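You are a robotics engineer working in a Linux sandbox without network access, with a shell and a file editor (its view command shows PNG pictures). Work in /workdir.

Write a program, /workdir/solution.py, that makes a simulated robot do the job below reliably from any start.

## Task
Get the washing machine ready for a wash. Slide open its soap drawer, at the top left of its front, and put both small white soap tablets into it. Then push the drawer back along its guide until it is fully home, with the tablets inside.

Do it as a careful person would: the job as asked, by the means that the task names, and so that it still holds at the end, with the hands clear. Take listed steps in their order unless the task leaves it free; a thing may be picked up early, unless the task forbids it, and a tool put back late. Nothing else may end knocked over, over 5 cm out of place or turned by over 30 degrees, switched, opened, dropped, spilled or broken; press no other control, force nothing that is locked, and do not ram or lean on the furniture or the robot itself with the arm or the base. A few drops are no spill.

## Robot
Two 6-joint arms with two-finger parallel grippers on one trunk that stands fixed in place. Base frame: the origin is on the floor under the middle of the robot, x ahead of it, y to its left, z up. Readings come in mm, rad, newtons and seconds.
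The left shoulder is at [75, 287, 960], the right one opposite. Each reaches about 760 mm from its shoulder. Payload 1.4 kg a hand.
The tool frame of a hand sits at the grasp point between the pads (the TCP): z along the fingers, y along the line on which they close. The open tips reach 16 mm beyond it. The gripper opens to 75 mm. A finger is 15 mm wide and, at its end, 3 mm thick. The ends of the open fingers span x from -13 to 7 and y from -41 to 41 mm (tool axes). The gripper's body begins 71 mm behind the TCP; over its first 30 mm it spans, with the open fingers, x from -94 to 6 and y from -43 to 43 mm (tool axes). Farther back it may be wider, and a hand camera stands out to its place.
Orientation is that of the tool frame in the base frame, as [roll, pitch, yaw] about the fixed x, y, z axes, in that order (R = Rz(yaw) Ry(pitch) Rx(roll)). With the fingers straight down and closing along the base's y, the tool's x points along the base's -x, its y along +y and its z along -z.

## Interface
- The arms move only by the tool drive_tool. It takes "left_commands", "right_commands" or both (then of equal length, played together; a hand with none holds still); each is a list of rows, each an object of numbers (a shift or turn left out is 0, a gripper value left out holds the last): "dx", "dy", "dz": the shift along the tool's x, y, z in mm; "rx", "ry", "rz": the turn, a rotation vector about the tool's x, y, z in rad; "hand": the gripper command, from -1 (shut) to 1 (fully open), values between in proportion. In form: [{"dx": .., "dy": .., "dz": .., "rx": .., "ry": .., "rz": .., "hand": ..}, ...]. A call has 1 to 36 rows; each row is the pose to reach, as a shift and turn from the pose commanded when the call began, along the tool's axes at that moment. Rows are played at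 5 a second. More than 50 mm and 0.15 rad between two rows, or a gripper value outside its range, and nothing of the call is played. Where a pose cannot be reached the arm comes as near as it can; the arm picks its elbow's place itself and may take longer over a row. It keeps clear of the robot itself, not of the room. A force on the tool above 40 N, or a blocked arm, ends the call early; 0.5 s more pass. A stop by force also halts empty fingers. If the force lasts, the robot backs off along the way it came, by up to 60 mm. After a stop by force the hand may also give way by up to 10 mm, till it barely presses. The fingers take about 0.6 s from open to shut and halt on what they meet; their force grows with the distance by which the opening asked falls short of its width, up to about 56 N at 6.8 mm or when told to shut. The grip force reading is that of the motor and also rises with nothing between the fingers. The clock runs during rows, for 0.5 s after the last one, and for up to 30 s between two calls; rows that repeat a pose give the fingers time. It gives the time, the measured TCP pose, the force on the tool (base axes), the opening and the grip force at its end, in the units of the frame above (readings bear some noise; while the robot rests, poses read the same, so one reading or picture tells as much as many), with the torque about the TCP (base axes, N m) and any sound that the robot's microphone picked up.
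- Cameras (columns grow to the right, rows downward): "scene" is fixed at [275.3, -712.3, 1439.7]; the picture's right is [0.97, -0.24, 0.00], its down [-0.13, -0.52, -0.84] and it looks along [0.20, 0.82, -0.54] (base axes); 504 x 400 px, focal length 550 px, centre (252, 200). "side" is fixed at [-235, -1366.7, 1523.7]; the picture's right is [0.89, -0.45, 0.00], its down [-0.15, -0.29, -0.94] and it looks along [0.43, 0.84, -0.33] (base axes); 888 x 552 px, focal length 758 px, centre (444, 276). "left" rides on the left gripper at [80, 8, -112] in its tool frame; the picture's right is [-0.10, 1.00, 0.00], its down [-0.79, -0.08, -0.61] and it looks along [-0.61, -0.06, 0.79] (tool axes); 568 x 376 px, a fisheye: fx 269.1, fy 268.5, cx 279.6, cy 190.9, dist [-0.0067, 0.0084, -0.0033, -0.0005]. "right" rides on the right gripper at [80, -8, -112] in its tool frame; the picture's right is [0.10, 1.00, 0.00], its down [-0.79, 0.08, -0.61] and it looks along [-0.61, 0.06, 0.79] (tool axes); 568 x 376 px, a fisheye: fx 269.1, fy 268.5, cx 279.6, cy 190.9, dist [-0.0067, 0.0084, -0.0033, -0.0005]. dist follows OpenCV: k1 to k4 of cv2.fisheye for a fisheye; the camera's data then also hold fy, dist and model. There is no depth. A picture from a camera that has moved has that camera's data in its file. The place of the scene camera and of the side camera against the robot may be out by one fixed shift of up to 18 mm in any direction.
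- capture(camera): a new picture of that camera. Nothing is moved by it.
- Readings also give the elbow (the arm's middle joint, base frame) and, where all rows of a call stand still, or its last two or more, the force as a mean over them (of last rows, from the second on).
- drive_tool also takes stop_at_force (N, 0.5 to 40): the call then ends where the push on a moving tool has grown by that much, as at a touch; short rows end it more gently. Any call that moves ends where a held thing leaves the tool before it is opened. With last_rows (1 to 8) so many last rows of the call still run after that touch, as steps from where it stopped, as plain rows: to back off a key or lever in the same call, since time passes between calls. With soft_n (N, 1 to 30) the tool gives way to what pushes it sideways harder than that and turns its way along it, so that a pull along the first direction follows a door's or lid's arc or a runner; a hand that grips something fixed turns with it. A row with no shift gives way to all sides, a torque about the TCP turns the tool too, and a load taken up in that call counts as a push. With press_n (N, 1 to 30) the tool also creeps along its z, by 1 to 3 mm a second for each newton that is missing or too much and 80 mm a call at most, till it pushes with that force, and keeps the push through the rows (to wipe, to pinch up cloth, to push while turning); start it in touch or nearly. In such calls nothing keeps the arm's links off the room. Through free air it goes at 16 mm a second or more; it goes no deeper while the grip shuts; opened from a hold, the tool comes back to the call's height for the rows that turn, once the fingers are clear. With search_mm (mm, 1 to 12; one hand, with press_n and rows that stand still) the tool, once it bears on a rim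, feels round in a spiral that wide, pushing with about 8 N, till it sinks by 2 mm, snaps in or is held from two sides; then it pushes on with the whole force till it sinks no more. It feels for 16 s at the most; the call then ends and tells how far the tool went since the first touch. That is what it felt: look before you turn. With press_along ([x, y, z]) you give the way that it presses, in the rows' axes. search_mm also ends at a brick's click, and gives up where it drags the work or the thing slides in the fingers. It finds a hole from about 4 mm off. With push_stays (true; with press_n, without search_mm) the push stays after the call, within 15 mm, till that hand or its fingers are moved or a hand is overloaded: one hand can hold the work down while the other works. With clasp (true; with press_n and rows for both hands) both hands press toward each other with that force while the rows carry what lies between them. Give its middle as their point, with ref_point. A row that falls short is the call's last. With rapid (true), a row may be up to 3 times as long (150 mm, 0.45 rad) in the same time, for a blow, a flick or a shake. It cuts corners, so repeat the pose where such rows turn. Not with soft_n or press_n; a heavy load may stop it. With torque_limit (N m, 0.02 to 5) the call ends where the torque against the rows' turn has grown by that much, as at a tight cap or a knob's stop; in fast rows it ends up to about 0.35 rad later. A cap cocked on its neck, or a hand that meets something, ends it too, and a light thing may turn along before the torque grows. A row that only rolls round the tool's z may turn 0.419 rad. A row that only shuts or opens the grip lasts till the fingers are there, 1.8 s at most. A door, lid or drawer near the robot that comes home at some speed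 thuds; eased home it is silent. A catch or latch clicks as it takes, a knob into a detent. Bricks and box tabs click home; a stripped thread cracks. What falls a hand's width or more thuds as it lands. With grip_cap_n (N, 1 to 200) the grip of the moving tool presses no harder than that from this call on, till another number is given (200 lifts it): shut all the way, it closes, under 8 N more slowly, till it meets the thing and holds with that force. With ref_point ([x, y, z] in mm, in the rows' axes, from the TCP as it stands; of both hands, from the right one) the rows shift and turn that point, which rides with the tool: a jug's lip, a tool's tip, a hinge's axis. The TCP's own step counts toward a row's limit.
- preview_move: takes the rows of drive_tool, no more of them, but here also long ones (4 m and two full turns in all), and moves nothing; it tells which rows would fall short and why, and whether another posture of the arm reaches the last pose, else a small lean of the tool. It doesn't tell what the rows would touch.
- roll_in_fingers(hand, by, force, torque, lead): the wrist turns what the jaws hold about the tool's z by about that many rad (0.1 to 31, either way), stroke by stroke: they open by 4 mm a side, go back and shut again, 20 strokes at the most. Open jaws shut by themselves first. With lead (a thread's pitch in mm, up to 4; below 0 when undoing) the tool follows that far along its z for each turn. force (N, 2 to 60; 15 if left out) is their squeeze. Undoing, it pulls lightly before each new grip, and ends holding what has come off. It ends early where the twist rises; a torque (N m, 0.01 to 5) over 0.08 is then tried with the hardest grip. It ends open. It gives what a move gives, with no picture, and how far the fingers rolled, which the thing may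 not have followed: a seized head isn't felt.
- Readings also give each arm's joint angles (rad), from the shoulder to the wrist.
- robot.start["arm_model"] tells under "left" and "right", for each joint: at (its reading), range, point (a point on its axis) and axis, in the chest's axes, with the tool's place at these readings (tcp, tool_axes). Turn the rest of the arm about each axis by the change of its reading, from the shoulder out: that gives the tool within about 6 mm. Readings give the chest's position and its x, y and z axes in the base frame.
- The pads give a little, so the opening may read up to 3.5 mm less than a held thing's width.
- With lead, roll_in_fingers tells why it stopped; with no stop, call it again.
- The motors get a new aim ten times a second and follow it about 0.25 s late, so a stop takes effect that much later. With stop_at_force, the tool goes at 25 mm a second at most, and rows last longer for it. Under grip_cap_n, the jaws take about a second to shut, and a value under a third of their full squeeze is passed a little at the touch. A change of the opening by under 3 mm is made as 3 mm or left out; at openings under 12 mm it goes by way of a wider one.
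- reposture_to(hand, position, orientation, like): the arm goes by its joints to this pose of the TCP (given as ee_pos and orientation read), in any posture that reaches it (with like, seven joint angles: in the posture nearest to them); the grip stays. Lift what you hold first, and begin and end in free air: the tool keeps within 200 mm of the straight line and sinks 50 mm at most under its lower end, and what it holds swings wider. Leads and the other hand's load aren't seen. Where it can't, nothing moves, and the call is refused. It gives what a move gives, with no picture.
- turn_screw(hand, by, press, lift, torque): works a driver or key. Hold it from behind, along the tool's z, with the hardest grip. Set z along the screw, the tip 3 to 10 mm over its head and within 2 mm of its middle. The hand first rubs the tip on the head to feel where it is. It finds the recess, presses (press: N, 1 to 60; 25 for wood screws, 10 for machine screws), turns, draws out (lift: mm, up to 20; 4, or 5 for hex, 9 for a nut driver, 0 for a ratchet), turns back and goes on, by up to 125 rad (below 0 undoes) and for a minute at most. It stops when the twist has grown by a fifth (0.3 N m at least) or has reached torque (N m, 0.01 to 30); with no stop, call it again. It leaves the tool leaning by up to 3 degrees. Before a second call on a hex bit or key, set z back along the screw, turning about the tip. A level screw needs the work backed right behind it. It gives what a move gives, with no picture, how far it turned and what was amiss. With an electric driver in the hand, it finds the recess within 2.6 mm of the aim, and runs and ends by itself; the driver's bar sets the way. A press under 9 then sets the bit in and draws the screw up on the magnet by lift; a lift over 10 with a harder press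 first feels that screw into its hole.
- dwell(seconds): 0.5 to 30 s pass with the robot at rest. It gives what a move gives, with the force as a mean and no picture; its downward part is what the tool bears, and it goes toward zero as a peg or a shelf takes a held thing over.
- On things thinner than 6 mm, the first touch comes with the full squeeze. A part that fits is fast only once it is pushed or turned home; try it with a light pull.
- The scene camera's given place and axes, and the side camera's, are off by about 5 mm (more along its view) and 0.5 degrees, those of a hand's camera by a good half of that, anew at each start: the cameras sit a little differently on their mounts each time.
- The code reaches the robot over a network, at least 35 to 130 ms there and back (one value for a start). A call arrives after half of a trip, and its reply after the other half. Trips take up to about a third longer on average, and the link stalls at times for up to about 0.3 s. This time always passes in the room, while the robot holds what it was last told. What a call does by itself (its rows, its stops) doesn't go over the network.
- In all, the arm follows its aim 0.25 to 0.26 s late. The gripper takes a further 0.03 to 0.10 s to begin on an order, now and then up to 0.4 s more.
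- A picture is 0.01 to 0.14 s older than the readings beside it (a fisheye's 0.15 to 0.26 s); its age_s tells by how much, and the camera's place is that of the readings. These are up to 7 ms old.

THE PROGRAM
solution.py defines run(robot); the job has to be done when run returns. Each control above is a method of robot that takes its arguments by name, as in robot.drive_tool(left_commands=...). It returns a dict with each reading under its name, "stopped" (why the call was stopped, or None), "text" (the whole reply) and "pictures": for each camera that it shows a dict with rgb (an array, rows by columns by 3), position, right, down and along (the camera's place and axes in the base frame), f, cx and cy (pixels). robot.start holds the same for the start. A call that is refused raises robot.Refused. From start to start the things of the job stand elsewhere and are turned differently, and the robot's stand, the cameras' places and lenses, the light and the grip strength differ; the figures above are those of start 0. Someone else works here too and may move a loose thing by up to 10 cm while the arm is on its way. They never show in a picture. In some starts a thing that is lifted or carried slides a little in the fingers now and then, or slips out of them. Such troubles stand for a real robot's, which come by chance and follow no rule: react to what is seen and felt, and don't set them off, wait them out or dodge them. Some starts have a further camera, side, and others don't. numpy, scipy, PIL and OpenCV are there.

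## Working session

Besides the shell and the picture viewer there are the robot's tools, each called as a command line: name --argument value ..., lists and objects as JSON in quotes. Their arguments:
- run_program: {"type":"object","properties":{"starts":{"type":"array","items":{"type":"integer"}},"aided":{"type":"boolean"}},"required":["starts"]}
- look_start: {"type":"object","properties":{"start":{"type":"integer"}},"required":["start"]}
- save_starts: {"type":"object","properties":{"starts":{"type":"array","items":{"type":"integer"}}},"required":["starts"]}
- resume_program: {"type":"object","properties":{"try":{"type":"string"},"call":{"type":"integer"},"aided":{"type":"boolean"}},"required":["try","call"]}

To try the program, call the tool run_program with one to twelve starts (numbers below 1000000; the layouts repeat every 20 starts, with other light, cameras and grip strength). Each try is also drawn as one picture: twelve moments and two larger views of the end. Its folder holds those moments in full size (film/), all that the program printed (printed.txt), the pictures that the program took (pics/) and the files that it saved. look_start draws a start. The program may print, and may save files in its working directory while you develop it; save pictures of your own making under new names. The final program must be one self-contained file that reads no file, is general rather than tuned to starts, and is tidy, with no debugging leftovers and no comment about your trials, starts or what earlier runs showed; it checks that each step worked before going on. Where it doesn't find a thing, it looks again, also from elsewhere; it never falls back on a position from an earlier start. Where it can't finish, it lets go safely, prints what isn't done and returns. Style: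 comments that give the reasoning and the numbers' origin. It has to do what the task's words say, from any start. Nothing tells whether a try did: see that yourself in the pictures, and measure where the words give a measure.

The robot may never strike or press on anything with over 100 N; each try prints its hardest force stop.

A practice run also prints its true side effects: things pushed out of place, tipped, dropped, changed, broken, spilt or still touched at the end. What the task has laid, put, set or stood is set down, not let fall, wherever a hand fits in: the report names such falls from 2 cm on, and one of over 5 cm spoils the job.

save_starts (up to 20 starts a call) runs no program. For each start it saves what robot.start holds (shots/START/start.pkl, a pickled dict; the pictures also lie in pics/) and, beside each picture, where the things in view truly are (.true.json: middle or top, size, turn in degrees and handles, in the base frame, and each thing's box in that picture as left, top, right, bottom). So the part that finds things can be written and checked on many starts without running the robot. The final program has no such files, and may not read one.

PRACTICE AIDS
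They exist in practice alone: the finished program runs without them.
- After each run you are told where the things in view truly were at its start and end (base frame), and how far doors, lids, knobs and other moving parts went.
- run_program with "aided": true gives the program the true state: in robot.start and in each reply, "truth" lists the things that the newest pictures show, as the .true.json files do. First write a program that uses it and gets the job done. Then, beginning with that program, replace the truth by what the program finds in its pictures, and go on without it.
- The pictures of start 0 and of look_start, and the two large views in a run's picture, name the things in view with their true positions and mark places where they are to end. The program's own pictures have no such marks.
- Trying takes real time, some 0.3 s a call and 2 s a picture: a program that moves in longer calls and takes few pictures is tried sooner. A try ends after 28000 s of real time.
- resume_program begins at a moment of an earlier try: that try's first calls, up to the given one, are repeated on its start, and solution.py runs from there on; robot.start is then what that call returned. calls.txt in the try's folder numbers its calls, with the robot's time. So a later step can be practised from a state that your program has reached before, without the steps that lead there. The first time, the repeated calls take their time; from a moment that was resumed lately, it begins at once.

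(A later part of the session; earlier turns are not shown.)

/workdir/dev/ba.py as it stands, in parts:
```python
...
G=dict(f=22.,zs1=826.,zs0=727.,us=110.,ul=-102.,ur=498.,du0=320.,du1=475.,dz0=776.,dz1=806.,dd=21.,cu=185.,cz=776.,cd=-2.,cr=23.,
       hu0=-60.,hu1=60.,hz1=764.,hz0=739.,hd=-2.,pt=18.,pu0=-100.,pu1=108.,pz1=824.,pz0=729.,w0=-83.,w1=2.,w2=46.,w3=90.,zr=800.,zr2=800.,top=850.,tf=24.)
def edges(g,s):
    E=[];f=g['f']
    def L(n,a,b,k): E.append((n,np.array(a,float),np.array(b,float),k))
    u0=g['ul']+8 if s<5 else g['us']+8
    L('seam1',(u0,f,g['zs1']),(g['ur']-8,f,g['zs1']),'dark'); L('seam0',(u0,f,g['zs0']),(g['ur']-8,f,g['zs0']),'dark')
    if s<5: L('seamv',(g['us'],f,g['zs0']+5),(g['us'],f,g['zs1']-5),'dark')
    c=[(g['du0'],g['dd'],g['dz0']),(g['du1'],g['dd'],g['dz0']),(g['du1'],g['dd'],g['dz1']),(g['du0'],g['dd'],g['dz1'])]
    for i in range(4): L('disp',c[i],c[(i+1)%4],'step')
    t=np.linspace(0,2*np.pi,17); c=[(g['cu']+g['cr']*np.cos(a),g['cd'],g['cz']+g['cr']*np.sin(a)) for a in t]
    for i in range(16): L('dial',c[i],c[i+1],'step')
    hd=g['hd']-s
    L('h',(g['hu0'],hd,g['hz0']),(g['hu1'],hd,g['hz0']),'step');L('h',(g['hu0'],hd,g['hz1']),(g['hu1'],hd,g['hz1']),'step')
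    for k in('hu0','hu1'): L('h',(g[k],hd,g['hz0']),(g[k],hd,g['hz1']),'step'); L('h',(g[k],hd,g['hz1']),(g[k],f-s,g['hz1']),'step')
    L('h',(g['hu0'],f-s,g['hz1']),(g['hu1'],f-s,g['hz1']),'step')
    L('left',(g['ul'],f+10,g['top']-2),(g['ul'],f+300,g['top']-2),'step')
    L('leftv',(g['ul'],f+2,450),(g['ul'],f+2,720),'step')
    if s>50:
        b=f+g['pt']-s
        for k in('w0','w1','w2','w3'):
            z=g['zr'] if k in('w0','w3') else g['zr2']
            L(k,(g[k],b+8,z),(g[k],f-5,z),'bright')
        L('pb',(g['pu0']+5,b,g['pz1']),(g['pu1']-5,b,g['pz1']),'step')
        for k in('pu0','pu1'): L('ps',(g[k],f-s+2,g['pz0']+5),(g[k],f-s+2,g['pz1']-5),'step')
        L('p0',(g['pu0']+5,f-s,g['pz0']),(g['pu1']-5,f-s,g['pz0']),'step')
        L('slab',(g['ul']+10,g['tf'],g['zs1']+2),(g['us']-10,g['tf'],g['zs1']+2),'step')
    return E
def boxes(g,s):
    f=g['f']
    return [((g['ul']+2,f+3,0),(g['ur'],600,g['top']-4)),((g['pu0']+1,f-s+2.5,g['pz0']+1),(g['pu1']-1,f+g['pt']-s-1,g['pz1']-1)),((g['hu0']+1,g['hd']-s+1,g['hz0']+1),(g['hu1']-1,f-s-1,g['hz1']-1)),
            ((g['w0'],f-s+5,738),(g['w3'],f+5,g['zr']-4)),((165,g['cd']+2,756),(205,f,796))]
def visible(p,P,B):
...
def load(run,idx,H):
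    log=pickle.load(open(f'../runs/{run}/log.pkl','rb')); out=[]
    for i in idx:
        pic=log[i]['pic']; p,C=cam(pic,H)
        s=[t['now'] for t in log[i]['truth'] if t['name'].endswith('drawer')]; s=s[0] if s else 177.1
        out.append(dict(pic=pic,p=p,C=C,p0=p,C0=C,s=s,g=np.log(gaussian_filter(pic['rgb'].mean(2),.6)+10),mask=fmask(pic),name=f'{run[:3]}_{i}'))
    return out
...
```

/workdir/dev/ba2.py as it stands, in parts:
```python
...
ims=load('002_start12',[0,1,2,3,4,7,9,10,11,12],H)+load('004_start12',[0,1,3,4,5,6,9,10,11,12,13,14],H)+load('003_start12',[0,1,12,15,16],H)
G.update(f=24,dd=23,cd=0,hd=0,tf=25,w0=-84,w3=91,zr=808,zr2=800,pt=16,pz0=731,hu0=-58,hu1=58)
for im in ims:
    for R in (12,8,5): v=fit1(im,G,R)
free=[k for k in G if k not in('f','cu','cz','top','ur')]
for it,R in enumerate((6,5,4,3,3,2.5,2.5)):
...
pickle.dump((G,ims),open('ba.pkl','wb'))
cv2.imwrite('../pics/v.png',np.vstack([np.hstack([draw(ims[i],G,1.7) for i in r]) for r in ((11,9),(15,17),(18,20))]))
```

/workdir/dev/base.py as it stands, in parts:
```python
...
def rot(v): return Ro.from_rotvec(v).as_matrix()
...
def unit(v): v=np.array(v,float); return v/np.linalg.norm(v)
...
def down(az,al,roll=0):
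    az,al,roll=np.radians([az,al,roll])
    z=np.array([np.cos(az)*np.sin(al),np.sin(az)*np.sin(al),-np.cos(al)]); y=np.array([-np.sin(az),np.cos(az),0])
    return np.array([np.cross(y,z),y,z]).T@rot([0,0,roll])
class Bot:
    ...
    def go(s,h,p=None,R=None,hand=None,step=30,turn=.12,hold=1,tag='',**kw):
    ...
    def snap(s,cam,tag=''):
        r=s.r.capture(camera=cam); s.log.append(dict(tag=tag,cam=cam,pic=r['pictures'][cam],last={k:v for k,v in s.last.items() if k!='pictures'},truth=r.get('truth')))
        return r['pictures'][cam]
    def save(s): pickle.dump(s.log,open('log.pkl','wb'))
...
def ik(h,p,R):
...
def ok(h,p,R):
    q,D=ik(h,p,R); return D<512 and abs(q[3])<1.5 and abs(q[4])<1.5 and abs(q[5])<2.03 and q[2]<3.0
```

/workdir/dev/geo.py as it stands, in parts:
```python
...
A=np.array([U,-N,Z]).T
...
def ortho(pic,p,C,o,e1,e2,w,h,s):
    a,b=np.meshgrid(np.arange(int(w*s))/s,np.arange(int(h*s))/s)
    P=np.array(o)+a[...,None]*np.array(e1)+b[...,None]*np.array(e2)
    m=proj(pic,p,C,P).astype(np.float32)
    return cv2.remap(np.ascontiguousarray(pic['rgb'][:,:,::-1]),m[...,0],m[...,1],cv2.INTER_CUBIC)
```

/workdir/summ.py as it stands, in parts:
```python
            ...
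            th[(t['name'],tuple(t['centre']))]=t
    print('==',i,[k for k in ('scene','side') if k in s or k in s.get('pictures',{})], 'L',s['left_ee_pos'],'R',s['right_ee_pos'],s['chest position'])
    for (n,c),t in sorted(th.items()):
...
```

View /workdir/pics/v.png

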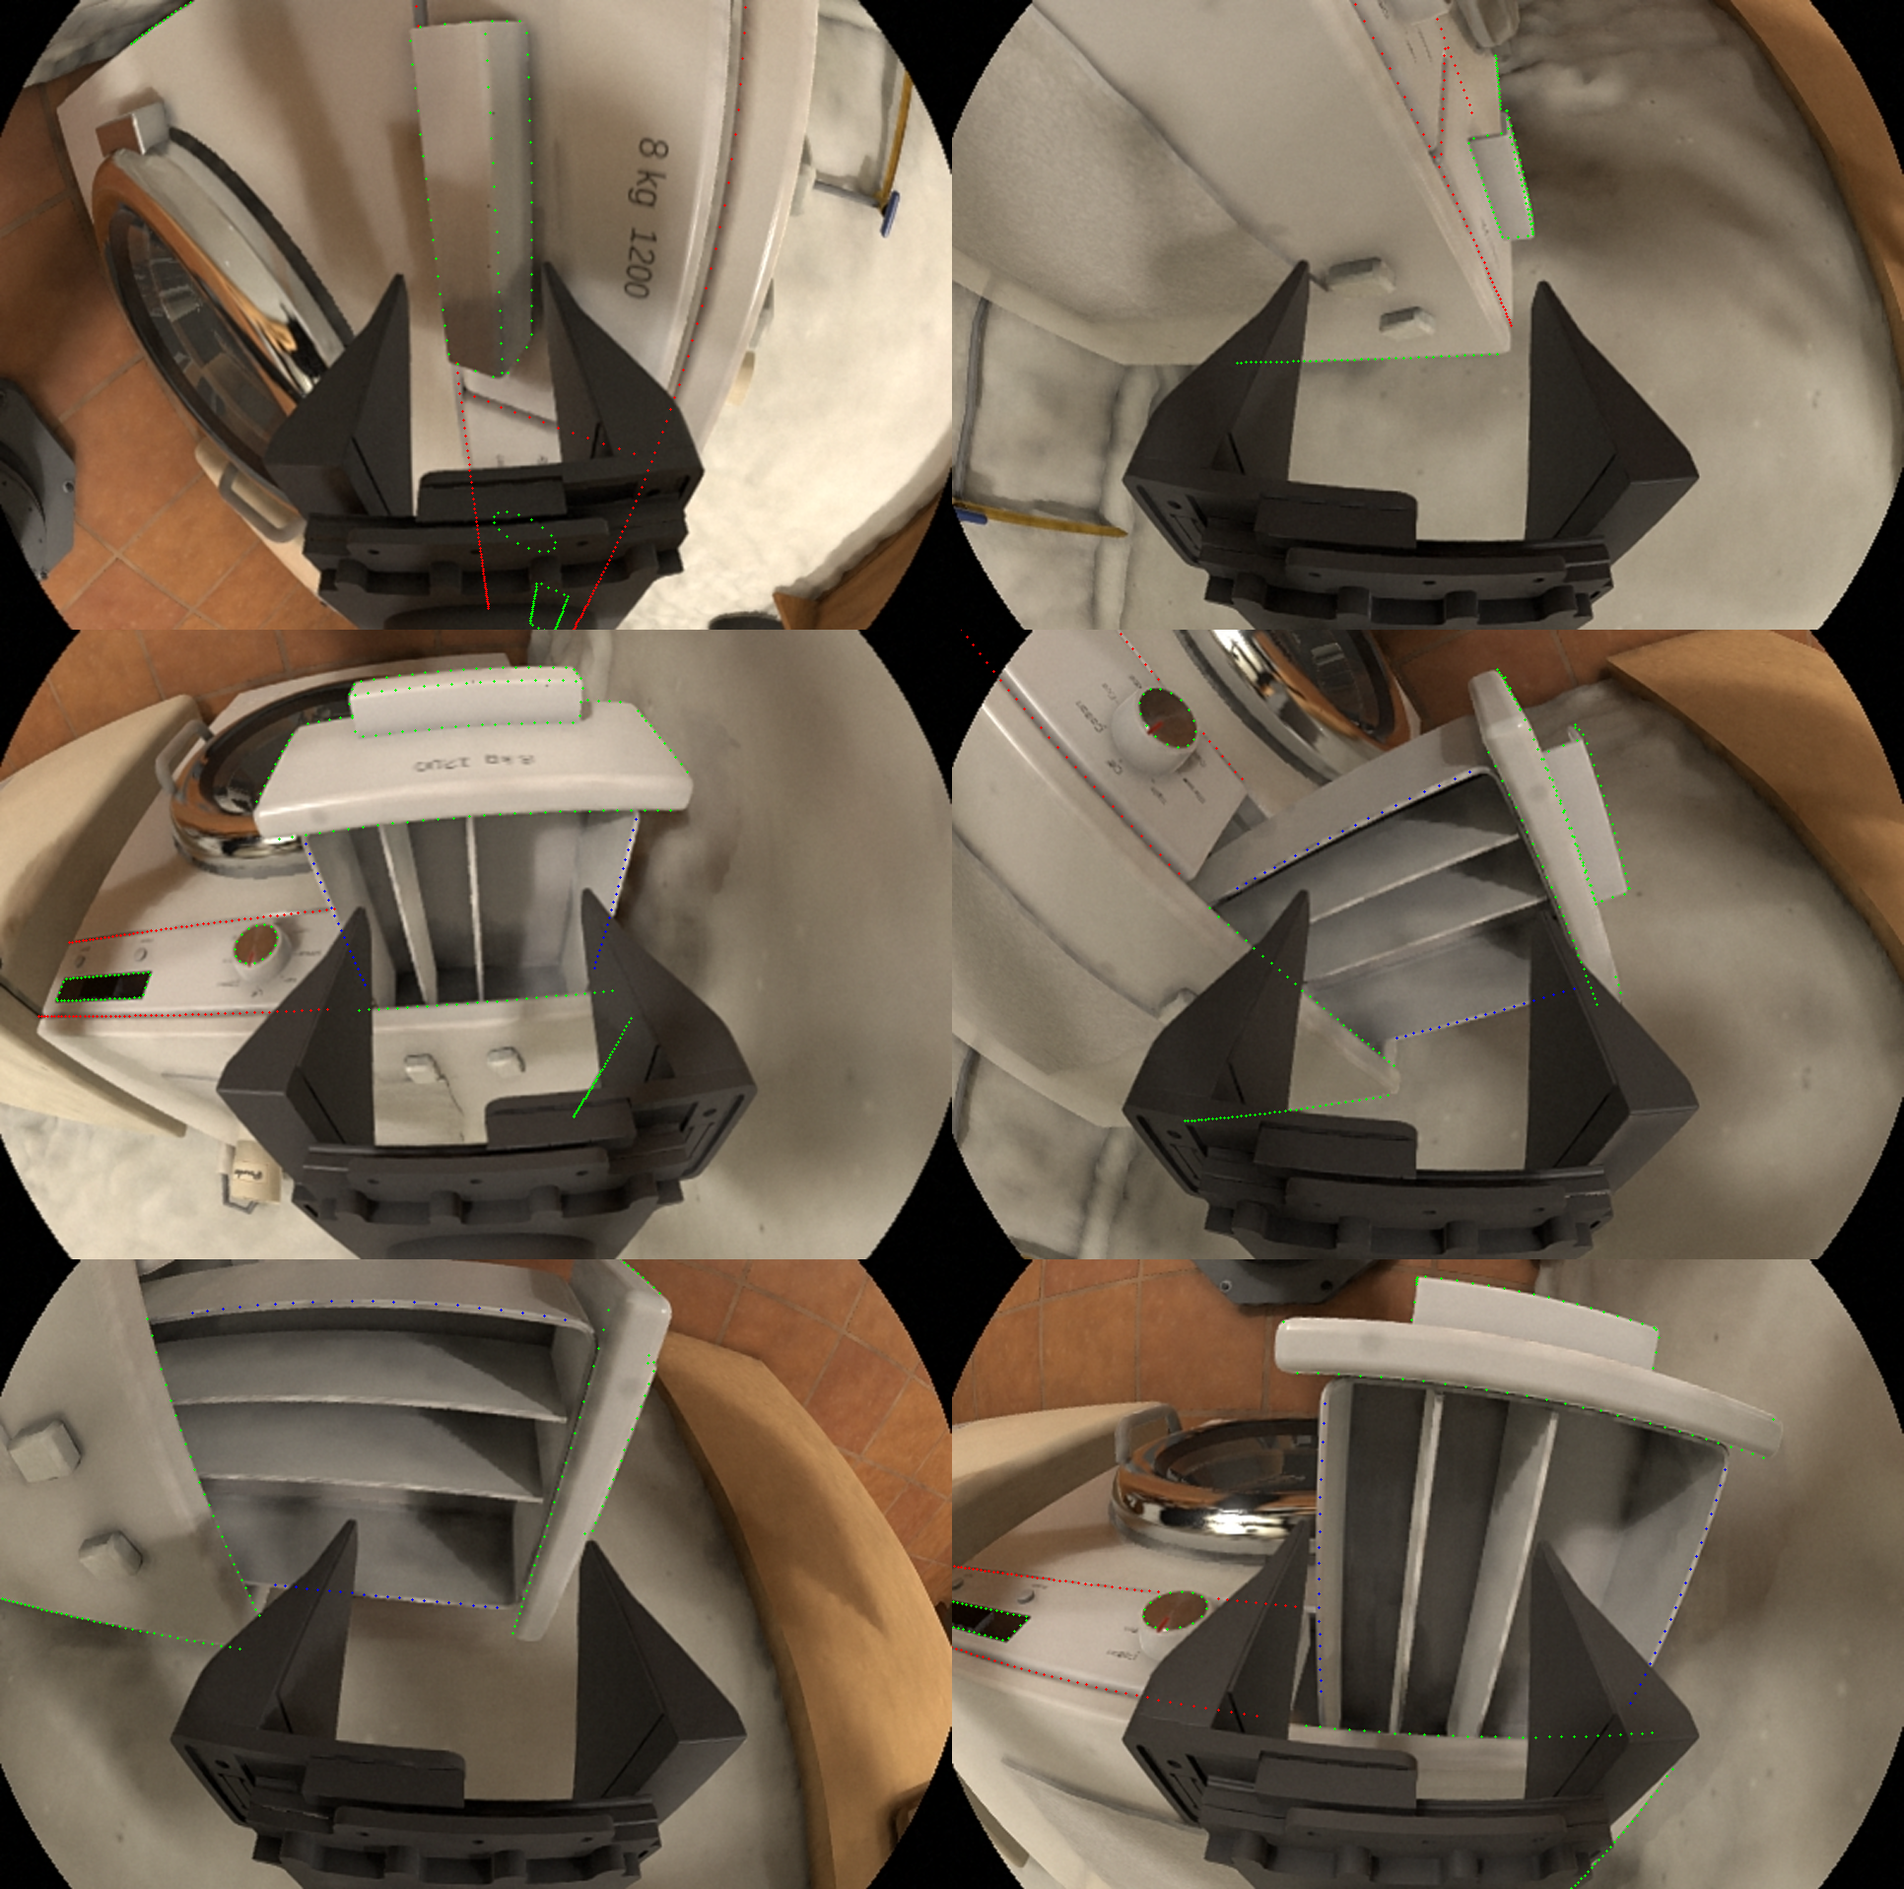

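```bash
cd /workdir/dev; python3 - <<'E'
import re
s=open('ba.py').read()
s=s.replace("((g['w0'],f-s+5,738),(g['w3'],f+5,g['zr']-4))","((g['w0']-1,f-s+5,738),(g['w0']+1,f+5,g['zr']-3)),((g['w3']-1,f-s+5,738),(g['w3']+1,f+5,g['zr']-3)),((g['w0'],f-s+5,738),(g['w3'],f+5,770))")
s=s.replace("    if s>50:","""    for bu in (339.7,444.6):
        c=[(bu+g['br']*np.cos(a),g['bd'],760+g['br']*np.sin(a)) for a in t[::2]]
        for i in range(8): L('btn',c[i],c[i+1],'step')
    L('right',(g['ur'],f+2,450),(g['ur'],f+2,720),'step')
    if s>50:
        b=f+g['pt']-s
        L('fw',(g['w0']+8,g['fw']-s,g['zr']),(g['w3']-8,g['fw']-s,g['zr']),'bright')""")
s=s.replace("top=850.,","top=850.,br=8.,bd=19.,fw=46.,")
open('ba.py','w').write(s)
s=open('ba2.py').read()
s=s.replace("G.update(f=24,dd=23,cd=0,hd=0,tf=25,w0=-84,w3=91,zr=808,zr2=800,pt=16,pz0=731,hu0=-58,hu1=58)","G.update(f=24,ul=-105,ur=490,du0=315,du1=462,dz0=781,dz1=810,dd=22,cd=1,cr=20.5,hd=-1,tf=25,w0=-81,w3=91,zr=813,zr2=803,w1=3,w2=47,pt=20,pz0=731,hu0=-57,hu1=63,hz1=765,hz0=742)").replace(",'top','ur')",",'top')")
s=s.replace("((11,9),(15,17),(18,20))","((15,17),(18,20))")
open('ba2.py','w').write(s)
E
python3 ba2.py | sed -n '7,30p'
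```

```text
2.5 0.2431452015019518
{'f': 24.0, 'zs1': 827.9, 'zs0': 727.1, 'us': 109.9, 'ul': -105.4, 'ur': 483.3, 'du0': 313.3, 'du1': 456.7, 'dz0': 782.2, 'dz1': 810.6, 'dd': 20.9, 'cu': 185.0, 'cz': 776.0, 'cd': 1.8, 'cr': 20.2, 'hu0': -57.3, 'hu1': 62.5, 'hz1': 766.3, 'hz0': 742.8, 'hd': -1.1, 'pt': 20.0, 'pu0': -101.4, 'pu1': 107.6, 'pz1': 821.7, 'pz0': 732.3, 'w0': -79.4, 'w1': 6.2, 'w2': 49.6, 'w3': 90.4, 'zr': 813.7, 'zr2': 812.0, 'top': 850.0, 'br': 6.3, 'bd': 27.6, 'fw': 46.4, 'tf': 24.8}
002_0 [13.9 -4.3 -2. ] [1.6 0.2 2. ] tcp [ 9.  -3.6  1.9]
002_1 [13.2 -2.5 -0.3] [1.4 1.1 2.3] tcp [ 7.1 -0.5  2.3]
002_2 [13.  -3.9  0.3] [1.3 0.9 2.3] tcp [ 7.  -2.2  3. ]
002_3 [ 7.3 -8.1  4.3] [ 0.9 -1.   1.7] tcp [ 4.9 -5.   7.3]
002_4 [ 6.4 -9.1  2. ] [ 1.2 -1.   1.4] tcp [ 4.6 -6.2  5.6]
002_7 [ 5.8 -9.4  1.7] [ 1.  -1.   1.3] tcp [ 4.1 -6.8  4.9]
002_9 [  2.2  -1.3 -10.9] [0.8 0.7 1.2] tcp [-0.2 -1.1 -9.3]
002_10 [  3.    1.  -10.6] [0.8 0.6 0.9] tcp [ 1.   1.1 -9. ]
002_11 [ 4.1  1.1 -9.3] [0.9 0.2 1. ] tcp [ 2.   1.5 -7.5]
002_12 [ -2.6   5.1 -25.1] [1.1 2.4 1.4] tcp [ -6.    3.1 -19.3]
004_0 [  5.5 -12.6   0.2] [ 2.2 -0.5  1.6] tcp [ 3.6 -8.   4.5]
004_1 [  5.  -10.5   2.1] [ 1.1 -0.5  1.4] tcp [ 3.3 -7.3  4.5]
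004_3 [ 4.4 -5.7 -2.7] [ 2.7 -0.4  1.5] tcp [ 2.4 -0.7  2.2]
004_4 [ 7.9 -9.9 -3.5] [3.1 0.2 2.6] tcp [ 3.5 -2.9  1.2]
004_5 [16.1 -3.4 -0.2] [1.4 1.6 2. ] tcp [ 9.9 -1.1  2.4]
004_6 [16.5 -3.   0.6] [1.1 1.6 2.1] tcp [10.1 -1.2  2.6]
004_9 [  0.6  -0.1 -10.8] [1.1 0.4 0.8] tcp [-0.9  0.6 -9.2]
004_10 [  1.1  -0.3 -10.9] [1.4 0.4 0.7] tcp [-0.2  1.1 -9. ]
004_11 [-1.  -2.4 -5.7] [ 1.4 -0.4  0.4] tcp [-0.3 -1.1 -6.6]
004_12 [ 4.8 -1.2 -8.6] [0.7 0.1 1.3] tcp [ 2.2 -0.2 -7.3]
004_13 [  4.   -3.9 -10.3] [1.2 0.4 1.3] tcp [ 1.7 -1.5 -8.9]
004_14 [-0.7 -0.3 -5.8] [ 1.4 -0.2 -0.1] tcp [-0.5  1.2 -6.4]
```

View /workdir/pics/v.png

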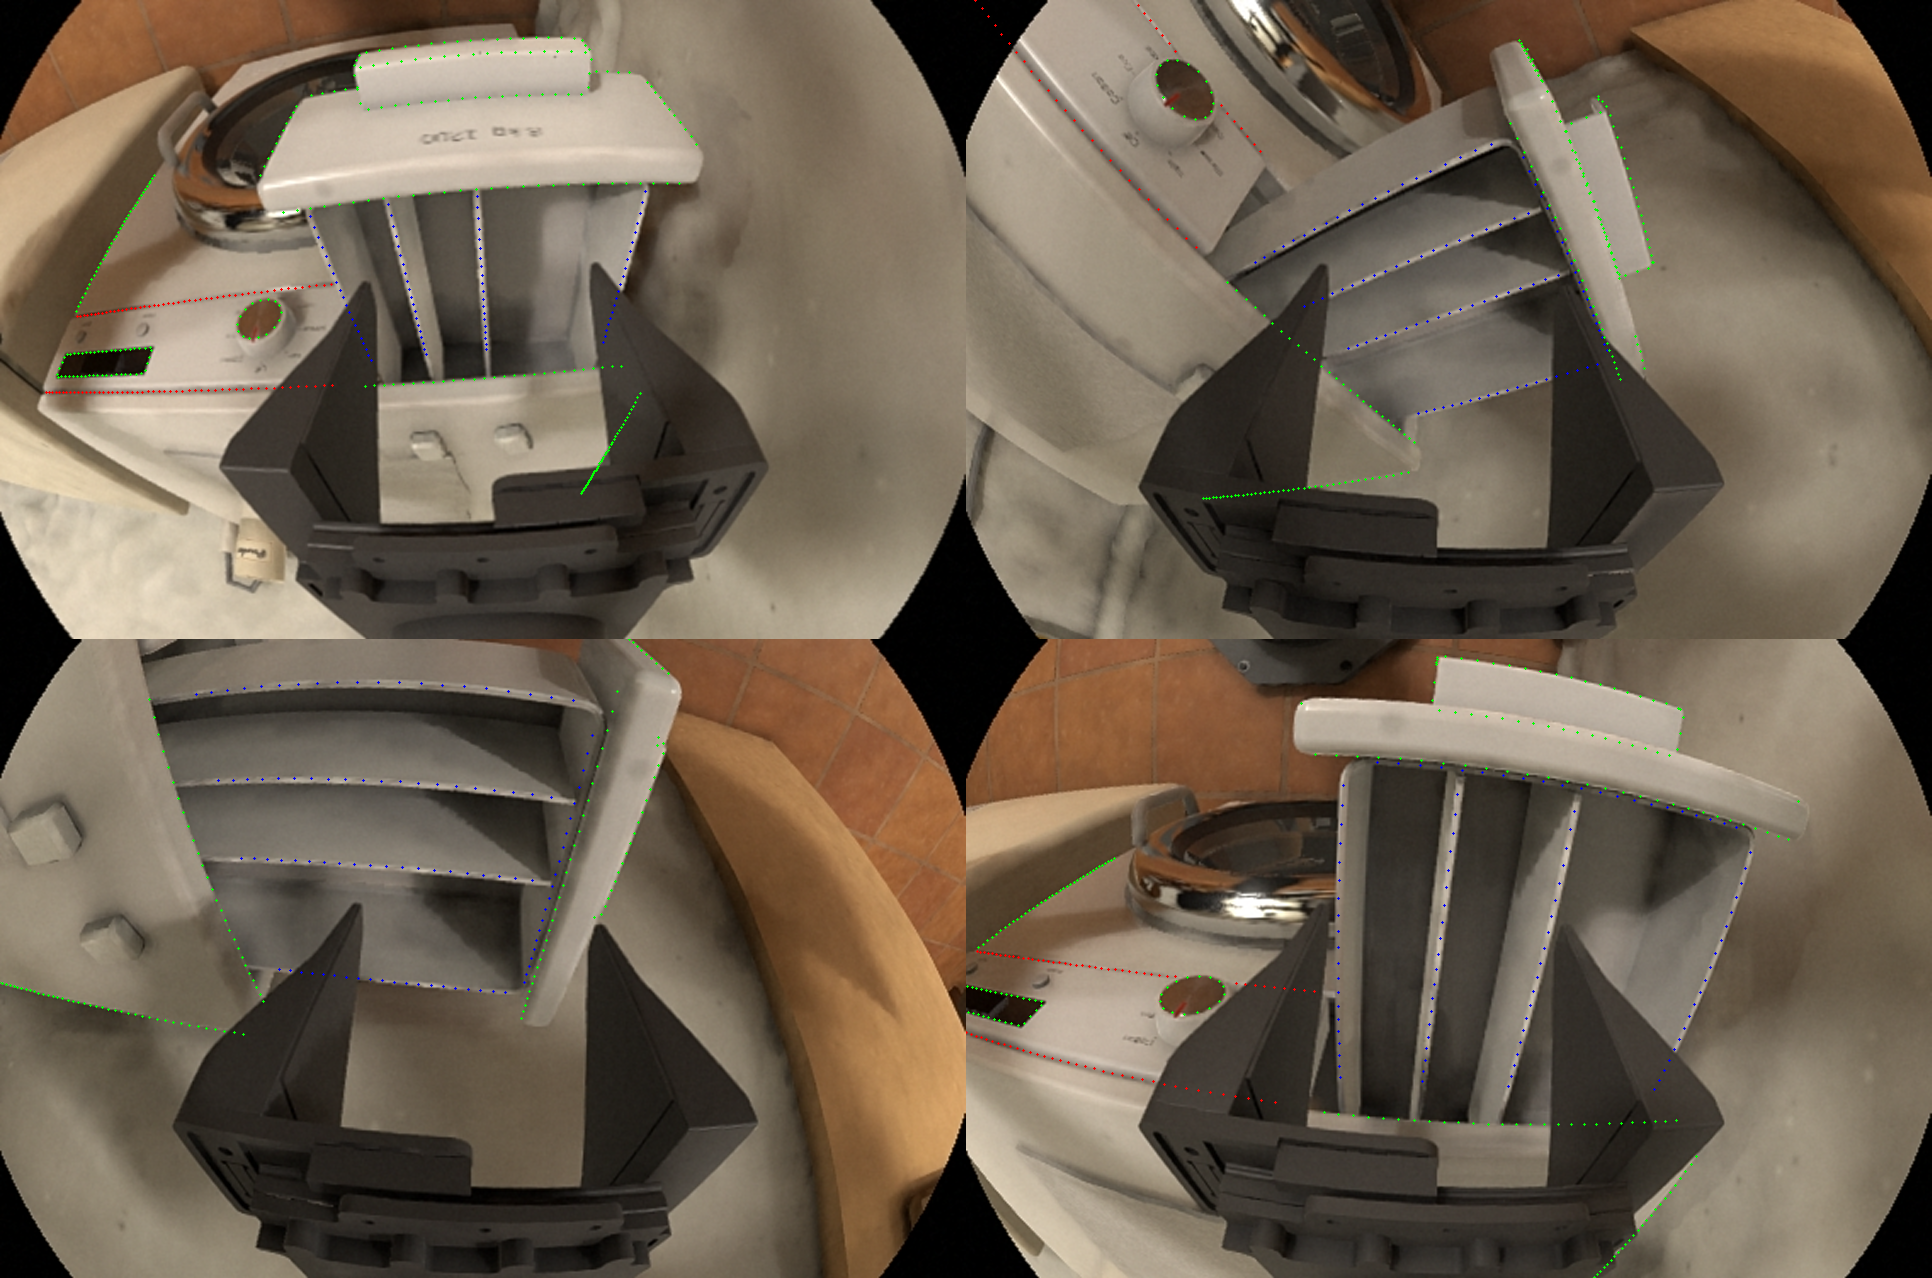

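```bash
cd /workdir; cat > dev/e4.py <<'E'
def run(robot):
    b=Bot(robot)
    c=robot.start['pictures']['side']['position']
    p=np.array([250,-330,1010.]); v=p-c; az=np.degrees(np.arctan2(v[1],v[0]))
    try:
        for a,al,ro,hand in ((az,0,0,1),(az,0,0,-.35),(az-90,0,0,-.35),(az+90,0,0,-1),(az-90,0,0,-1)):
            R=down(a,0); R=rot(unit(np.cross(Z,v))*np.radians(8))@R
            print(ik('right',p,R))
            if ok('right',p,R):
                b.go('right',p,R,hand=hand,hold=4); b.snap('side'); b.snap('right')
    finally: b.save()
E
cat dev/base.py dev/e4.py > solution.py
```

```text
(no output)
```

run_program --starts '[6]'

```text
start 6: the program ran to its end; ended at 0 s after 0 calls; force stops 0; side effects: none; picture: runs/005_start6/film.png
truly, at the start (base frame, mm): washing machine soap drawer middle [737.0, -121.0, 770.0], slid to 0.0 (shut 0.0, open 200.0); dishwasher tablet middle [732.0, -119.0, 857.0], turned 175.0 degrees; dishwasher tablet middle [674.0, -157.0, 857.0], turned 92.0 degrees; washing machine power button middle [441.0, -299.0, 760.0], slid to -0.0 (shut 0.0, open 2.0); washing machine start button middle [367.0, -374.0, 760.0], slid to -0.0 (shut 0.0, open 2.0); washing machine program dial middle [545.0, -184.0, 776.0], turned to -0.0 degrees (shut 0.0, open 315.0); bread board middle [346.0, 460.0, 1165.0], turned -45.0 degrees
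truly, at the end (base frame, mm): washing machine soap drawer middle [737.0, -121.0, 770.0], slid to 0.0 (shut 0.0, open 200.0); dishwasher tablet middle [732.0, -119.0, 857.0], turned 175.0 degrees; dishwasher tablet middle [674.0, -157.0, 857.0], turned 92.0 degrees; washing machine power button middle [441.0, -299.0, 760.0], slid to -0.0 (shut 0.0, open 2.0); washing machine start button middle [367.0, -374.0, 760.0], slid to -0.0 (shut 0.0, open 2.0); washing machine program dial middle [545.0, -184.0, 776.0], turned to -0.0 degrees (shut 0.0, open 315.0); bread board middle [346.0, 460.0, 1165.0], turned -45.0 degrees
truly, parts that move: washing machine soap drawer slides from 0 (shut) to 200 (open) mm: 0 at the start, 0 to 0 on the way, 0 at the end; washing machine power button slides from 0 (shut) to 2 (open) mm: -0 at the start, -0 to -0 on the way, -0 at the end; washing machine start button slides from 0 (shut) to 2 (open) mm: -0 at the start, -0 to -0 on the way, -0 at the end; washing machine program dial turns from 0 (shut) to 315 (open) degrees: -0 at the start, -0 to -0 on the way, -0 at the end
(array([ 0.1, -0.1,  1.8,  1.5, -0.1, -0.7]), np.float64(362.8295529201878))
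(array([ 0.1, -0.1,  1.8,  1.5, -0.1, -0.7]), np.float64(362.8295529201878))
(array([-0.2, -0.1,  1.8,  1.5, -0.1,  0.6]), np.float64(367.34589276077674))
(array([ 0.1, -0.3,  2. ,  1.6, -0.1, -2.2]), np.float64(333.13715858692586))
(array([-0.2, -0.1,  1.8,  1.5, -0.1,  0.6]), np.float64(367.34589276077674))
```

```bash
cd /workdir; sed -i 's/p=np.array(\[250,-330,1010.\])/p=np.array([260,-330,975.])/' dev/e4.py; cat dev/base.py dev/e4.py > solution.py
```

```text
(no output)
```

run_program --starts '[6]' --aided true

```text
start 6: the program ran to its end; ended at 11 s after 12 calls; force stops 0; side effects: none; picture: runs/006_start6/film.png
truly, at the start (base frame, mm): washing machine soap drawer middle [737.0, -121.0, 770.0], slid to 0.0 (shut 0.0, open 200.0); dishwasher tablet middle [732.0, -119.0, 857.0], turned 175.0 degrees; dishwasher tablet middle [674.0, -157.0, 857.0], turned 92.0 degrees; washing machine power button middle [441.0, -299.0, 760.0], slid to -0.0 (shut 0.0, open 2.0); washing machine start button middle [367.0, -374.0, 760.0], slid to -0.0 (shut 0.0, open 2.0); washing machine program dial middle [545.0, -184.0, 776.0], turned to -0.0 degrees (shut 0.0, open 315.0); bread board middle [346.0, 460.0, 1165.0], turned -45.0 degrees
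truly, at the end (base frame, mm): washing machine soap drawer middle [737.0, -121.0, 770.0], slid to 0.0 (shut 0.0, open 200.0); dishwasher tablet middle [732.0, -119.0, 857.0], turned 175.0 degrees; dishwasher tablet middle [674.0, -157.0, 857.0], turned 92.0 degrees; washing machine start button middle [367.0, -374.0, 760.0], slid to -0.0 (shut 0.0, open 2.0); washing machine power button middle [441.0, -299.0, 760.0], slid to -0.0 (shut 0.0, open 2.0); bread board middle [346.0, 460.0, 1165.0], turned -45.0 degrees; washing machine program dial middle [545.0, -184.0, 776.0], turned to -0.0 degrees (shut 0.0, open 315.0)
truly, parts that move: washing machine soap drawer slides from 0 (shut) to 200 (open) mm: 0 at the start, 0 to 0 on the way, 0 at the end; washing machine power button slides from 0 (shut) to 2 (open) mm: -0 at the start, -0 to -0 on the way, -0 at the end; washing machine start button slides from 0 (shut) to 2 (open) mm: -0 at the start, -0 to -0 on the way, -0 at the end; washing machine program dial turns from 0 (shut) to 315 (open) degrees: -0 at the start, -0 to -0 on the way, -0 at the end
(array([ 0.1, -0. ,  1.9,  1.4, -0.1, -0.7]), np.float64(343.61838106930344))
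 right t 2.8 p [ 259.4 -327.2  975.4] err [-0.6  2.8  0.4] [ 0.4  0.3 -0.2] F [2.9, 1.8, 1.7] gap 74.9 0.0 q [0.061, -0.045, 0.0, 1.92, 1.382, 1.648, -0.649] None
(array([ 0.1, -0. ,  1.9,  1.4, -0.1, -0.7]), np.float64(343.61838106930344))
 right t 4.9 p [ 259.1 -327.2  975.1] err [-0.9  2.8  0.1] [ 0.4  0.1 -0.2] F [3.7, 1.9, 0.7] gap 24.1 0.0 q [0.061, -0.051, 0.0, 1.927, 1.377, 1.648, -0.649] None
(array([-0.2, -0.1,  1.9,  1.4, -0.1,  0.7]), np.float64(347.20532005469363))
 right t 9.2 p [ 261.  -329.8  974.4] err [ 1.   0.2 -0.6] [ 0.2 -0.1  0.1] F [3.0, 0.2, 1.4] gap 24.1 0.0 q [-0.192, -0.052, 0.0, 1.906, 1.374, 1.677, 0.663] None
(array([ 0.1, -0.3,  2.1,  1.4, -0.1, -2.2]), np.float64(309.3756513531666))
(array([-0.2, -0.1,  1.9,  1.4, -0.1,  0.7]), np.float64(347.20532005469363))
 right t 11.0 p [ 260.7 -329.8  974.5] err [ 0.7  0.2 -0.5] [0.2 0.1 0.1] F [2.2, 0.9, -0.1] gap 0.0 43.9 q [-0.192, -0.052, 0.0, 1.906, 1.375, 1.677, 0.663] None
```

```bash
cd /workdir/dev; cat > t2.py <<'E'
from geo import *
log=pickle.load(open('../runs/006_start6/log.pkl','rb'))
ims=[]
for i,e in ((0,1),(2,1),(4,0)):
    l=log[i]; pic=l['pic']; C=np.array([pic['right'],pic['down'],pic['along']]).T; p=pic['position']
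    P=np.array(l['last']['right_ee_pos']); R=Ro.from_euler('xyz',l['last']['right_orientation']).as_matrix()
    s=2.5
    o=P+R[:,e]*-130+R[:,2]*-260
    im=ortho(pic,p,C,o,R[:,e],R[:,2],260,300,s); im=(255*(im/255.)**.5).astype(np.uint8)
    for a in range(-120,130,20): cv2.line(im,(int((a+130)*s),0),(int((a+130)*s),750),(0,160,0) if a else (0,0,255),1); cv2.putText(im,str(a),(int((a+130)*s),12),0,.4,(255,0,0))
    for a in range(-240,40,20): cv2.line(im,(0,int((a+260)*s)),(650,int((a+260)*s)),(0,160,0) if a else (0,0,255),1); cv2.putText(im,str(a),(0,int((a+260)*s)),0,.4,(255,0,0))
    ims.append(im); print((p-P)@R)
cv2.imwrite('../pics/v.png',np.hstack(ims))
E
python3 t2.py
```

```text
[499.4  -3.  -85.9]
[499.   -3.4 -87.2]
[   1.6 -498.8  -88.1]
```

View /workdir/pics/v.png

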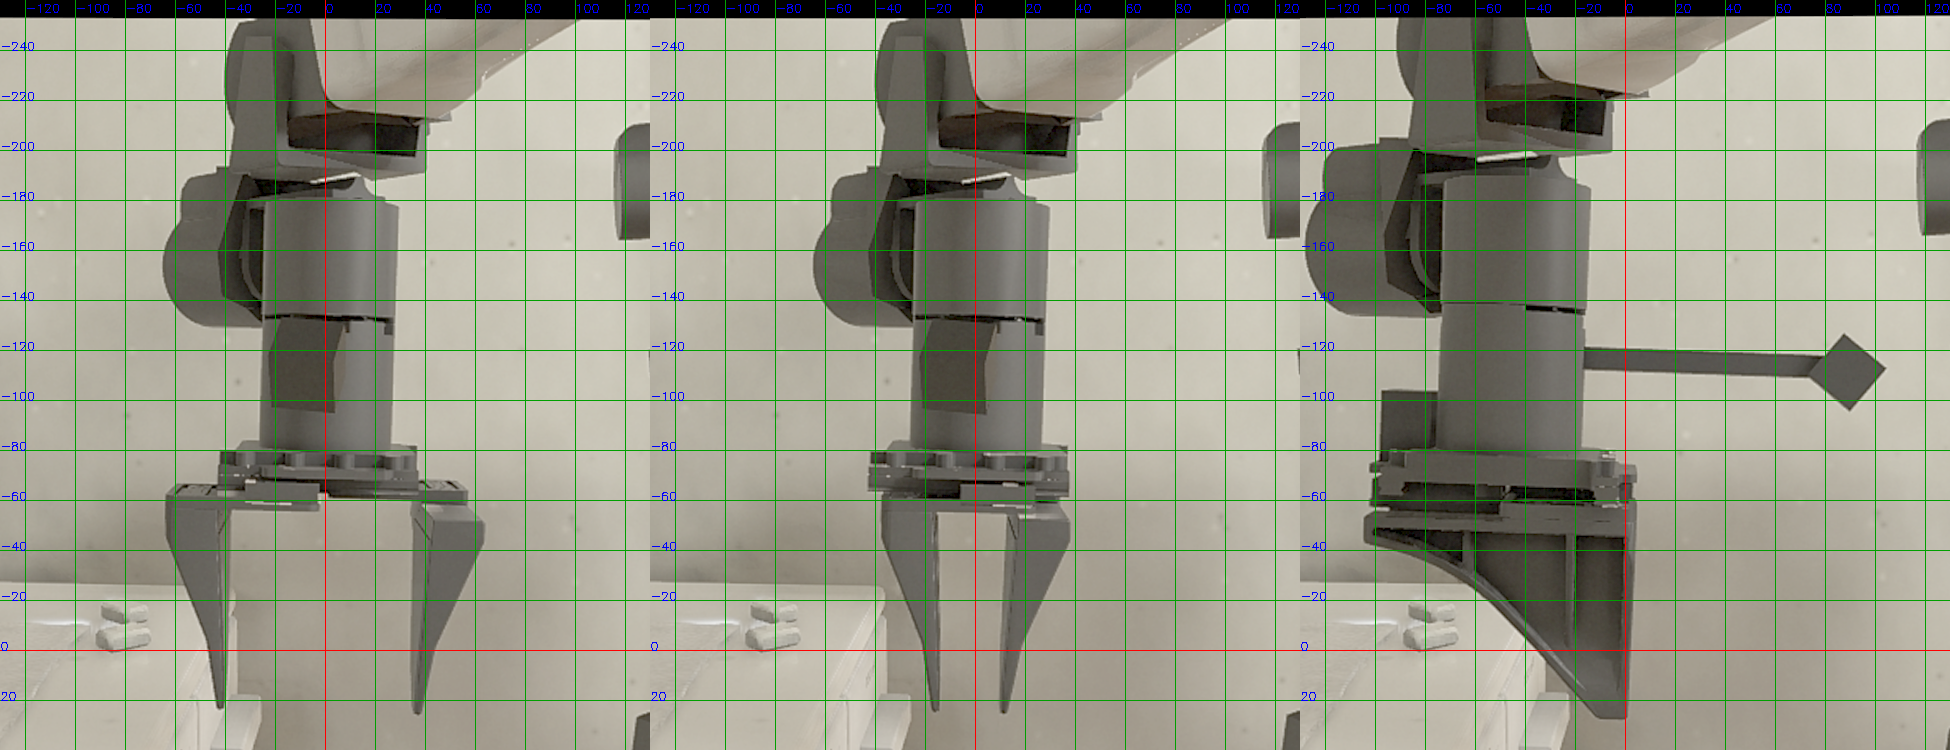

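```bash
cd /workdir/dev; cat > plan0.py <<'E'
from geo import *
BASE={'left':np.array([60,300,960.]),'right':np.array([60,-300,960.])}
L1,L2,B=264.,np.hypot(245,60),np.arctan2(60,245)
def ikv(h,p,R):
    W=p-R@np.array([44,0,166.3])-BASE[h]
    az=np.arctan2(W[...,1],W[...,0]); o=az*0; e=np.stack([np.cos(az),np.sin(az),o],-1); l=np.stack([-np.sin(az),np.cos(az),o],-1)
    z=R[...,2]+0*W; x=R[...,0]+0*W; pit=np.arctan2(-z[...,2],(z*e).sum(-1)); yaw=np.arcsin(np.clip((z*l).sum(-1),-1,1))
    x0=-e*np.sin(pit)[...,None]-Z*np.cos(pit)[...,None]; y0=np.cross(z,x0)
    q6=np.arctan2((x*y0).sum(-1),(x*x0).sum(-1))
    r=(W*e).sum(-1)-20-74*np.cos(pit); zz=W[...,2]+74*np.sin(pit); D=np.hypot(r,zz)
    bend=np.arccos(np.clip((D*D-L1*L1-L2*L2)/(2*L1*L2),-1,1))
    q2=np.arctan2(r,zz)-np.arctan2(L2*np.sin(bend),L1+L2*np.cos(bend)); q3=bend+B
    return np.stack([az,q2,q3,pit-(q2+q3-np.pi/2),yaw,q6],-1),D
def poly(pts,step=6):
    pts=np.array(pts,float); out=[]
    for a,b in zip(pts[:-1],pts[1:]):
        n=max(1,int(np.linalg.norm(b-a)/step)); out.append(a+(b-a)*np.arange(n)[:,None]/n)
    return np.vstack(out+[pts[-1:]])
def hand(g,side=-1):
    P=[]
    for s in(1,-1):
        for pl in ([(7,3,16),(7,7,-11),(7,23,-52),(7,23,-66),(-96,14,-64),(-96,14,-51),(-75,12,-47),(-55,9,-37),(-30,5,-9),(-8,3,16)],[(7,0,16),(7,0,-64)],[(-96,0,-51),(-75,0,-47),(-55,0,-37),(-30,0,-9),(-8,0,16)],[(7,23,-52),(-55,20,-52),(-96,14,-51)]):
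            q=poly(pl); q[:,1]=s*(q[:,1]+g/2); P.append(q)
    for z in(-66,-88): P.append(poly([(6,43,z),(6,-43,z),(-94,-43,z),(-94,43,z),(6,43,z)]))
    P.append(poly([(-16,8*side,-119),(80,8*side,-119)]))
    for y in(-12,12): P.append(poly([(71,y+8*side,-120),(87,y+8*side,-104),(103,y+8*side,-120),(87,y+8*side,-136)]))
    return np.vstack(P)
def boxes(s):
    b=[((-108,24,0),(490,620,850)),((-105,24-s,730),(107,44-s,825)),((-60,0-s,740),(60,24-s,766)),((-84,44-s,730),(91,30,741)),((-84,44-s,730),(91,48-s,814))]
    for u in(-84,2,46,88): b.append(((u,44-s,730),(u+3.5,30,814)))
    b.append(((158,0,750),(212,24,803)))
    b.append(((-400,-900,0),(-160,900,2000)))
    return np.array(b,float)
def clear(P,Bx):
    d=np.maximum(Bx[:,0]-P[...,None,:],P[...,None,:]-Bx[:,1])
    return (np.linalg.norm(np.maximum(d,0),axis=-1)+np.minimum(d.max(-1),0)).min((-1,-2))
def down(az,al,roll=0):
    az,al,roll=np.radians([az,al,roll])
    z=np.array([np.cos(az)*np.sin(al),np.sin(az)*np.sin(al),-np.cos(al)]); y=np.array([-np.sin(az),np.cos(az),0])
    return np.array([np.cross(y,z),y,z]).T@rot([0,0,roll])
if __name__=='__main__':
    from scipy.optimize import differential_evolution
    import sys
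    Hc=hand(32)
    for H in ([701,-79],[666,-44],[666,-114],[631,-79],[595,-44],[560,-79]):
        O=np.r_[H,0]; s=195; Bx=boxes(s)
        for h in('right','left'):
            def f(v,pr=False):
                R=down(*v[:3]); tip=np.array(v[3:]); p=O+A@tip-R[:,2]*16
                q,D=ikv(h,p,R); c=clear((p+Hc@R.T-O)@A,Bx)
                pen=max(0,D-510)+100*max(0,abs(q[5])-2.02)+100*max(0,abs(q[3])-1.5)+max(0,3-c)
                if pr: print(H,h,'az,tilt,roll',v[:3],'tip',v[3:],'h %.0f'%(v[5]-741),'D %.0f c %.1f'%(D,c),q)
                return v[5]+5*pen
            r=differential_evolution(f,[(-120,150),(0,70),(-180,180),(-68,-12),(44-s+20,0),(743,830)],popsize=12,maxiter=120,seed=1,tol=1e-4,polish=False); f(r.x,True); sys.stdout.flush()
E
time python3 plan0.py
```

```text
[701, -79] right az,tilt,roll [45.  53.9 -0. ] tip [-28.6 -79.  746.6] h 6 D 483 c -0.1 [ 0.4  1.3  1.   0.   0.3 -0.2]
[701, -79] left az,tilt,roll [-39.4  50.9   0.2] tip [-25.7 -58.7 746.1] h 5 D 508 c -0.4 [-0.4  1.4  0.6  0.2 -0.2  0.2]
[666, -44] right az,tilt,roll [43.8 44.1 -2.2] tip [-42.3 -84.4 746.2] h 5 D 508 c -0.2 [ 0.5  1.4  0.6  0.4  0.2 -0.2]
[666, -44] left az,tilt,roll [-41.3  31.1   0.5] tip [-41.9 -96.2 749.4] h 8 D 510 c 2.2 [-0.4  1.4  0.6  0.7 -0.2  0.3]
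[666, -114] right az,tilt,roll [45.  44.  -0.1] tip [-67.5 -86.3 747.9] h 7 D 503 c 2.0 [ 0.4  1.3  0.7  0.4  0.3 -0.3]
[666, -114] left az,tilt,roll [-45.2  44.6  -0.2] tip [-41.  -73.  746.2] h 5 D 509 c 0.2 [-0.5  1.4  0.6  0.4 -0.2  0.2]
[631, -79] right az,tilt,roll [44.9 36.2 -0.1] tip [-62.5 -98.1 747.1] h 6 D 508 c 2.0 [ 0.5  1.4  0.6  0.6  0.2 -0.2]
[631, -79] left az,tilt,roll [-26.   23.8  22.4] tip [ -48.8 -107.3  751. ] h 10 D 510 c 3.0 [-0.5  1.3  0.6  0.8  0.   0.3]
[595, -44] right az,tilt,roll [36.2 27.5 -9.2] tip [-41.2 -98.7 750.6] h 10 D 510 c 3.0 [ 0.6  1.3  0.6  0.8 -0.  -0.2]
[595, -44] left az,tilt,roll [ 25.9  11.  -19.5] tip [-20.7 -99.8 746.5] h 5 D 510 c 3.0 [-0.5  1.3  0.6  1.1  0.2 -1.3]
[560, -79] right az,tilt,roll [45.1 13.1  0. ] tip [ -23.9 -101.9  745.6] h 5 D 509 c 3.0 [ 0.6  1.3  0.6  1.   0.  -0.2]
[560, -79] left az,tilt,roll [-7.9  9.2 27. ] tip [ -47.  -118.5  746.4] h 5 D 508 c 3.0 [-0.6  1.3  0.6  1.1  0.1  0.1]
real	0m53.223s
user	0m52.579s
sys	0m0.142s
```

```bash
cd /workdir/dev; sed -i 's/    for u in(-84,2,46,88): b.append(((u,44-s,730),(u+3.5,30,814)))/    b+=[((-130,44-s,700),(-81,30,814)),((2,44-s,700),(91,30,814))]/; s/max(0,3-c)/4*max(0,3-c)/' plan0.py; time python3 plan0.py
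```

```text
[701, -79] right az,tilt,roll [ 26.7  48.  -11.7] tip [-48.1 -86.3 779.2] h 38 D 510 c 3.0 [ 0.5  1.4  0.6  0.4 -0.  -0.2]
[701, -79] left az,tilt,roll [-31.7  44.2  14.5] tip [-51.4 -87.5 769.8] h 29 D 509 c 3.1 [-0.4  1.4  0.6  0.4 -0.1  0.3]
[666, -44] right az,tilt,roll [45.2 44.8  0.2] tip [ -49.9 -105.4  773.9] h 33 D 510 c 3.0 [ 0.5  1.4  0.6  0.5  0.2 -0.2]
[666, -44] left az,tilt,roll [  4.8  32.8 -42.6] tip [-41.  -71.4 753.8] h 13 D 509 c 3.0 [-0.4  1.4  0.6  0.7  0.3 -1.2]
[666, -114] right az,tilt,roll [42.  35.1 -3.3] tip [ -46.  -102.3  761.3] h 20 D 509 c 3.0 [ 0.4  1.3  0.6  0.6  0.2 -0.3]
[666, -114] left az,tilt,roll [-29.1  47.1  -5.8] tip [-53.2 -68.2 767.8] h 27 D 502 c 3.0 [-0.5  1.3  0.7  0.3 -0.  -0.1]
[631, -79] right az,tilt,roll [ 27.7  30.7 -15.5] tip [-41.9 -92.9 757. ] h 16 D 510 c 3.1 [ 0.6  1.3  0.6  0.7 -0.  -0.2]
[631, -79] left az,tilt,roll [-29.3  27.3   0.8] tip [-48.9 -94.8 752.9] h 12 D 509 c 3.0 [-0.5  1.3  0.6  0.8 -0.   0. ]
[595, -44] right az,tilt,roll [ 36.   27.6 -10. ] tip [-41.6 -97.2 751.1] h 10 D 510 c 3.0 [ 0.6  1.3  0.6  0.8 -0.  -0.2]
[595, -44] left az,tilt,roll [-9.2  9.9 32.4] tip [ -47.6 -125.7  746.8] h 6 D 510 c 3.0 [-0.5  1.3  0.6  1.1  0.1  0.3]
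[560, -79] right az,tilt,roll [44.3 13.4 -0. ] tip [-24.6 -96.3 745.6] h 5 D 510 c 3.0 [ 0.6  1.3  0.6  1.   0.  -0.2]
[560, -79] left az,tilt,roll [-9.4  8.2 28.9] tip [ -46.1 -122.5  746.2] h 5 D 508 c 3.0 [-0.6  1.3  0.6  1.1  0.1  0.1]
real	0m40.012s
user	0m39.987s
sys	0m0.070s
```

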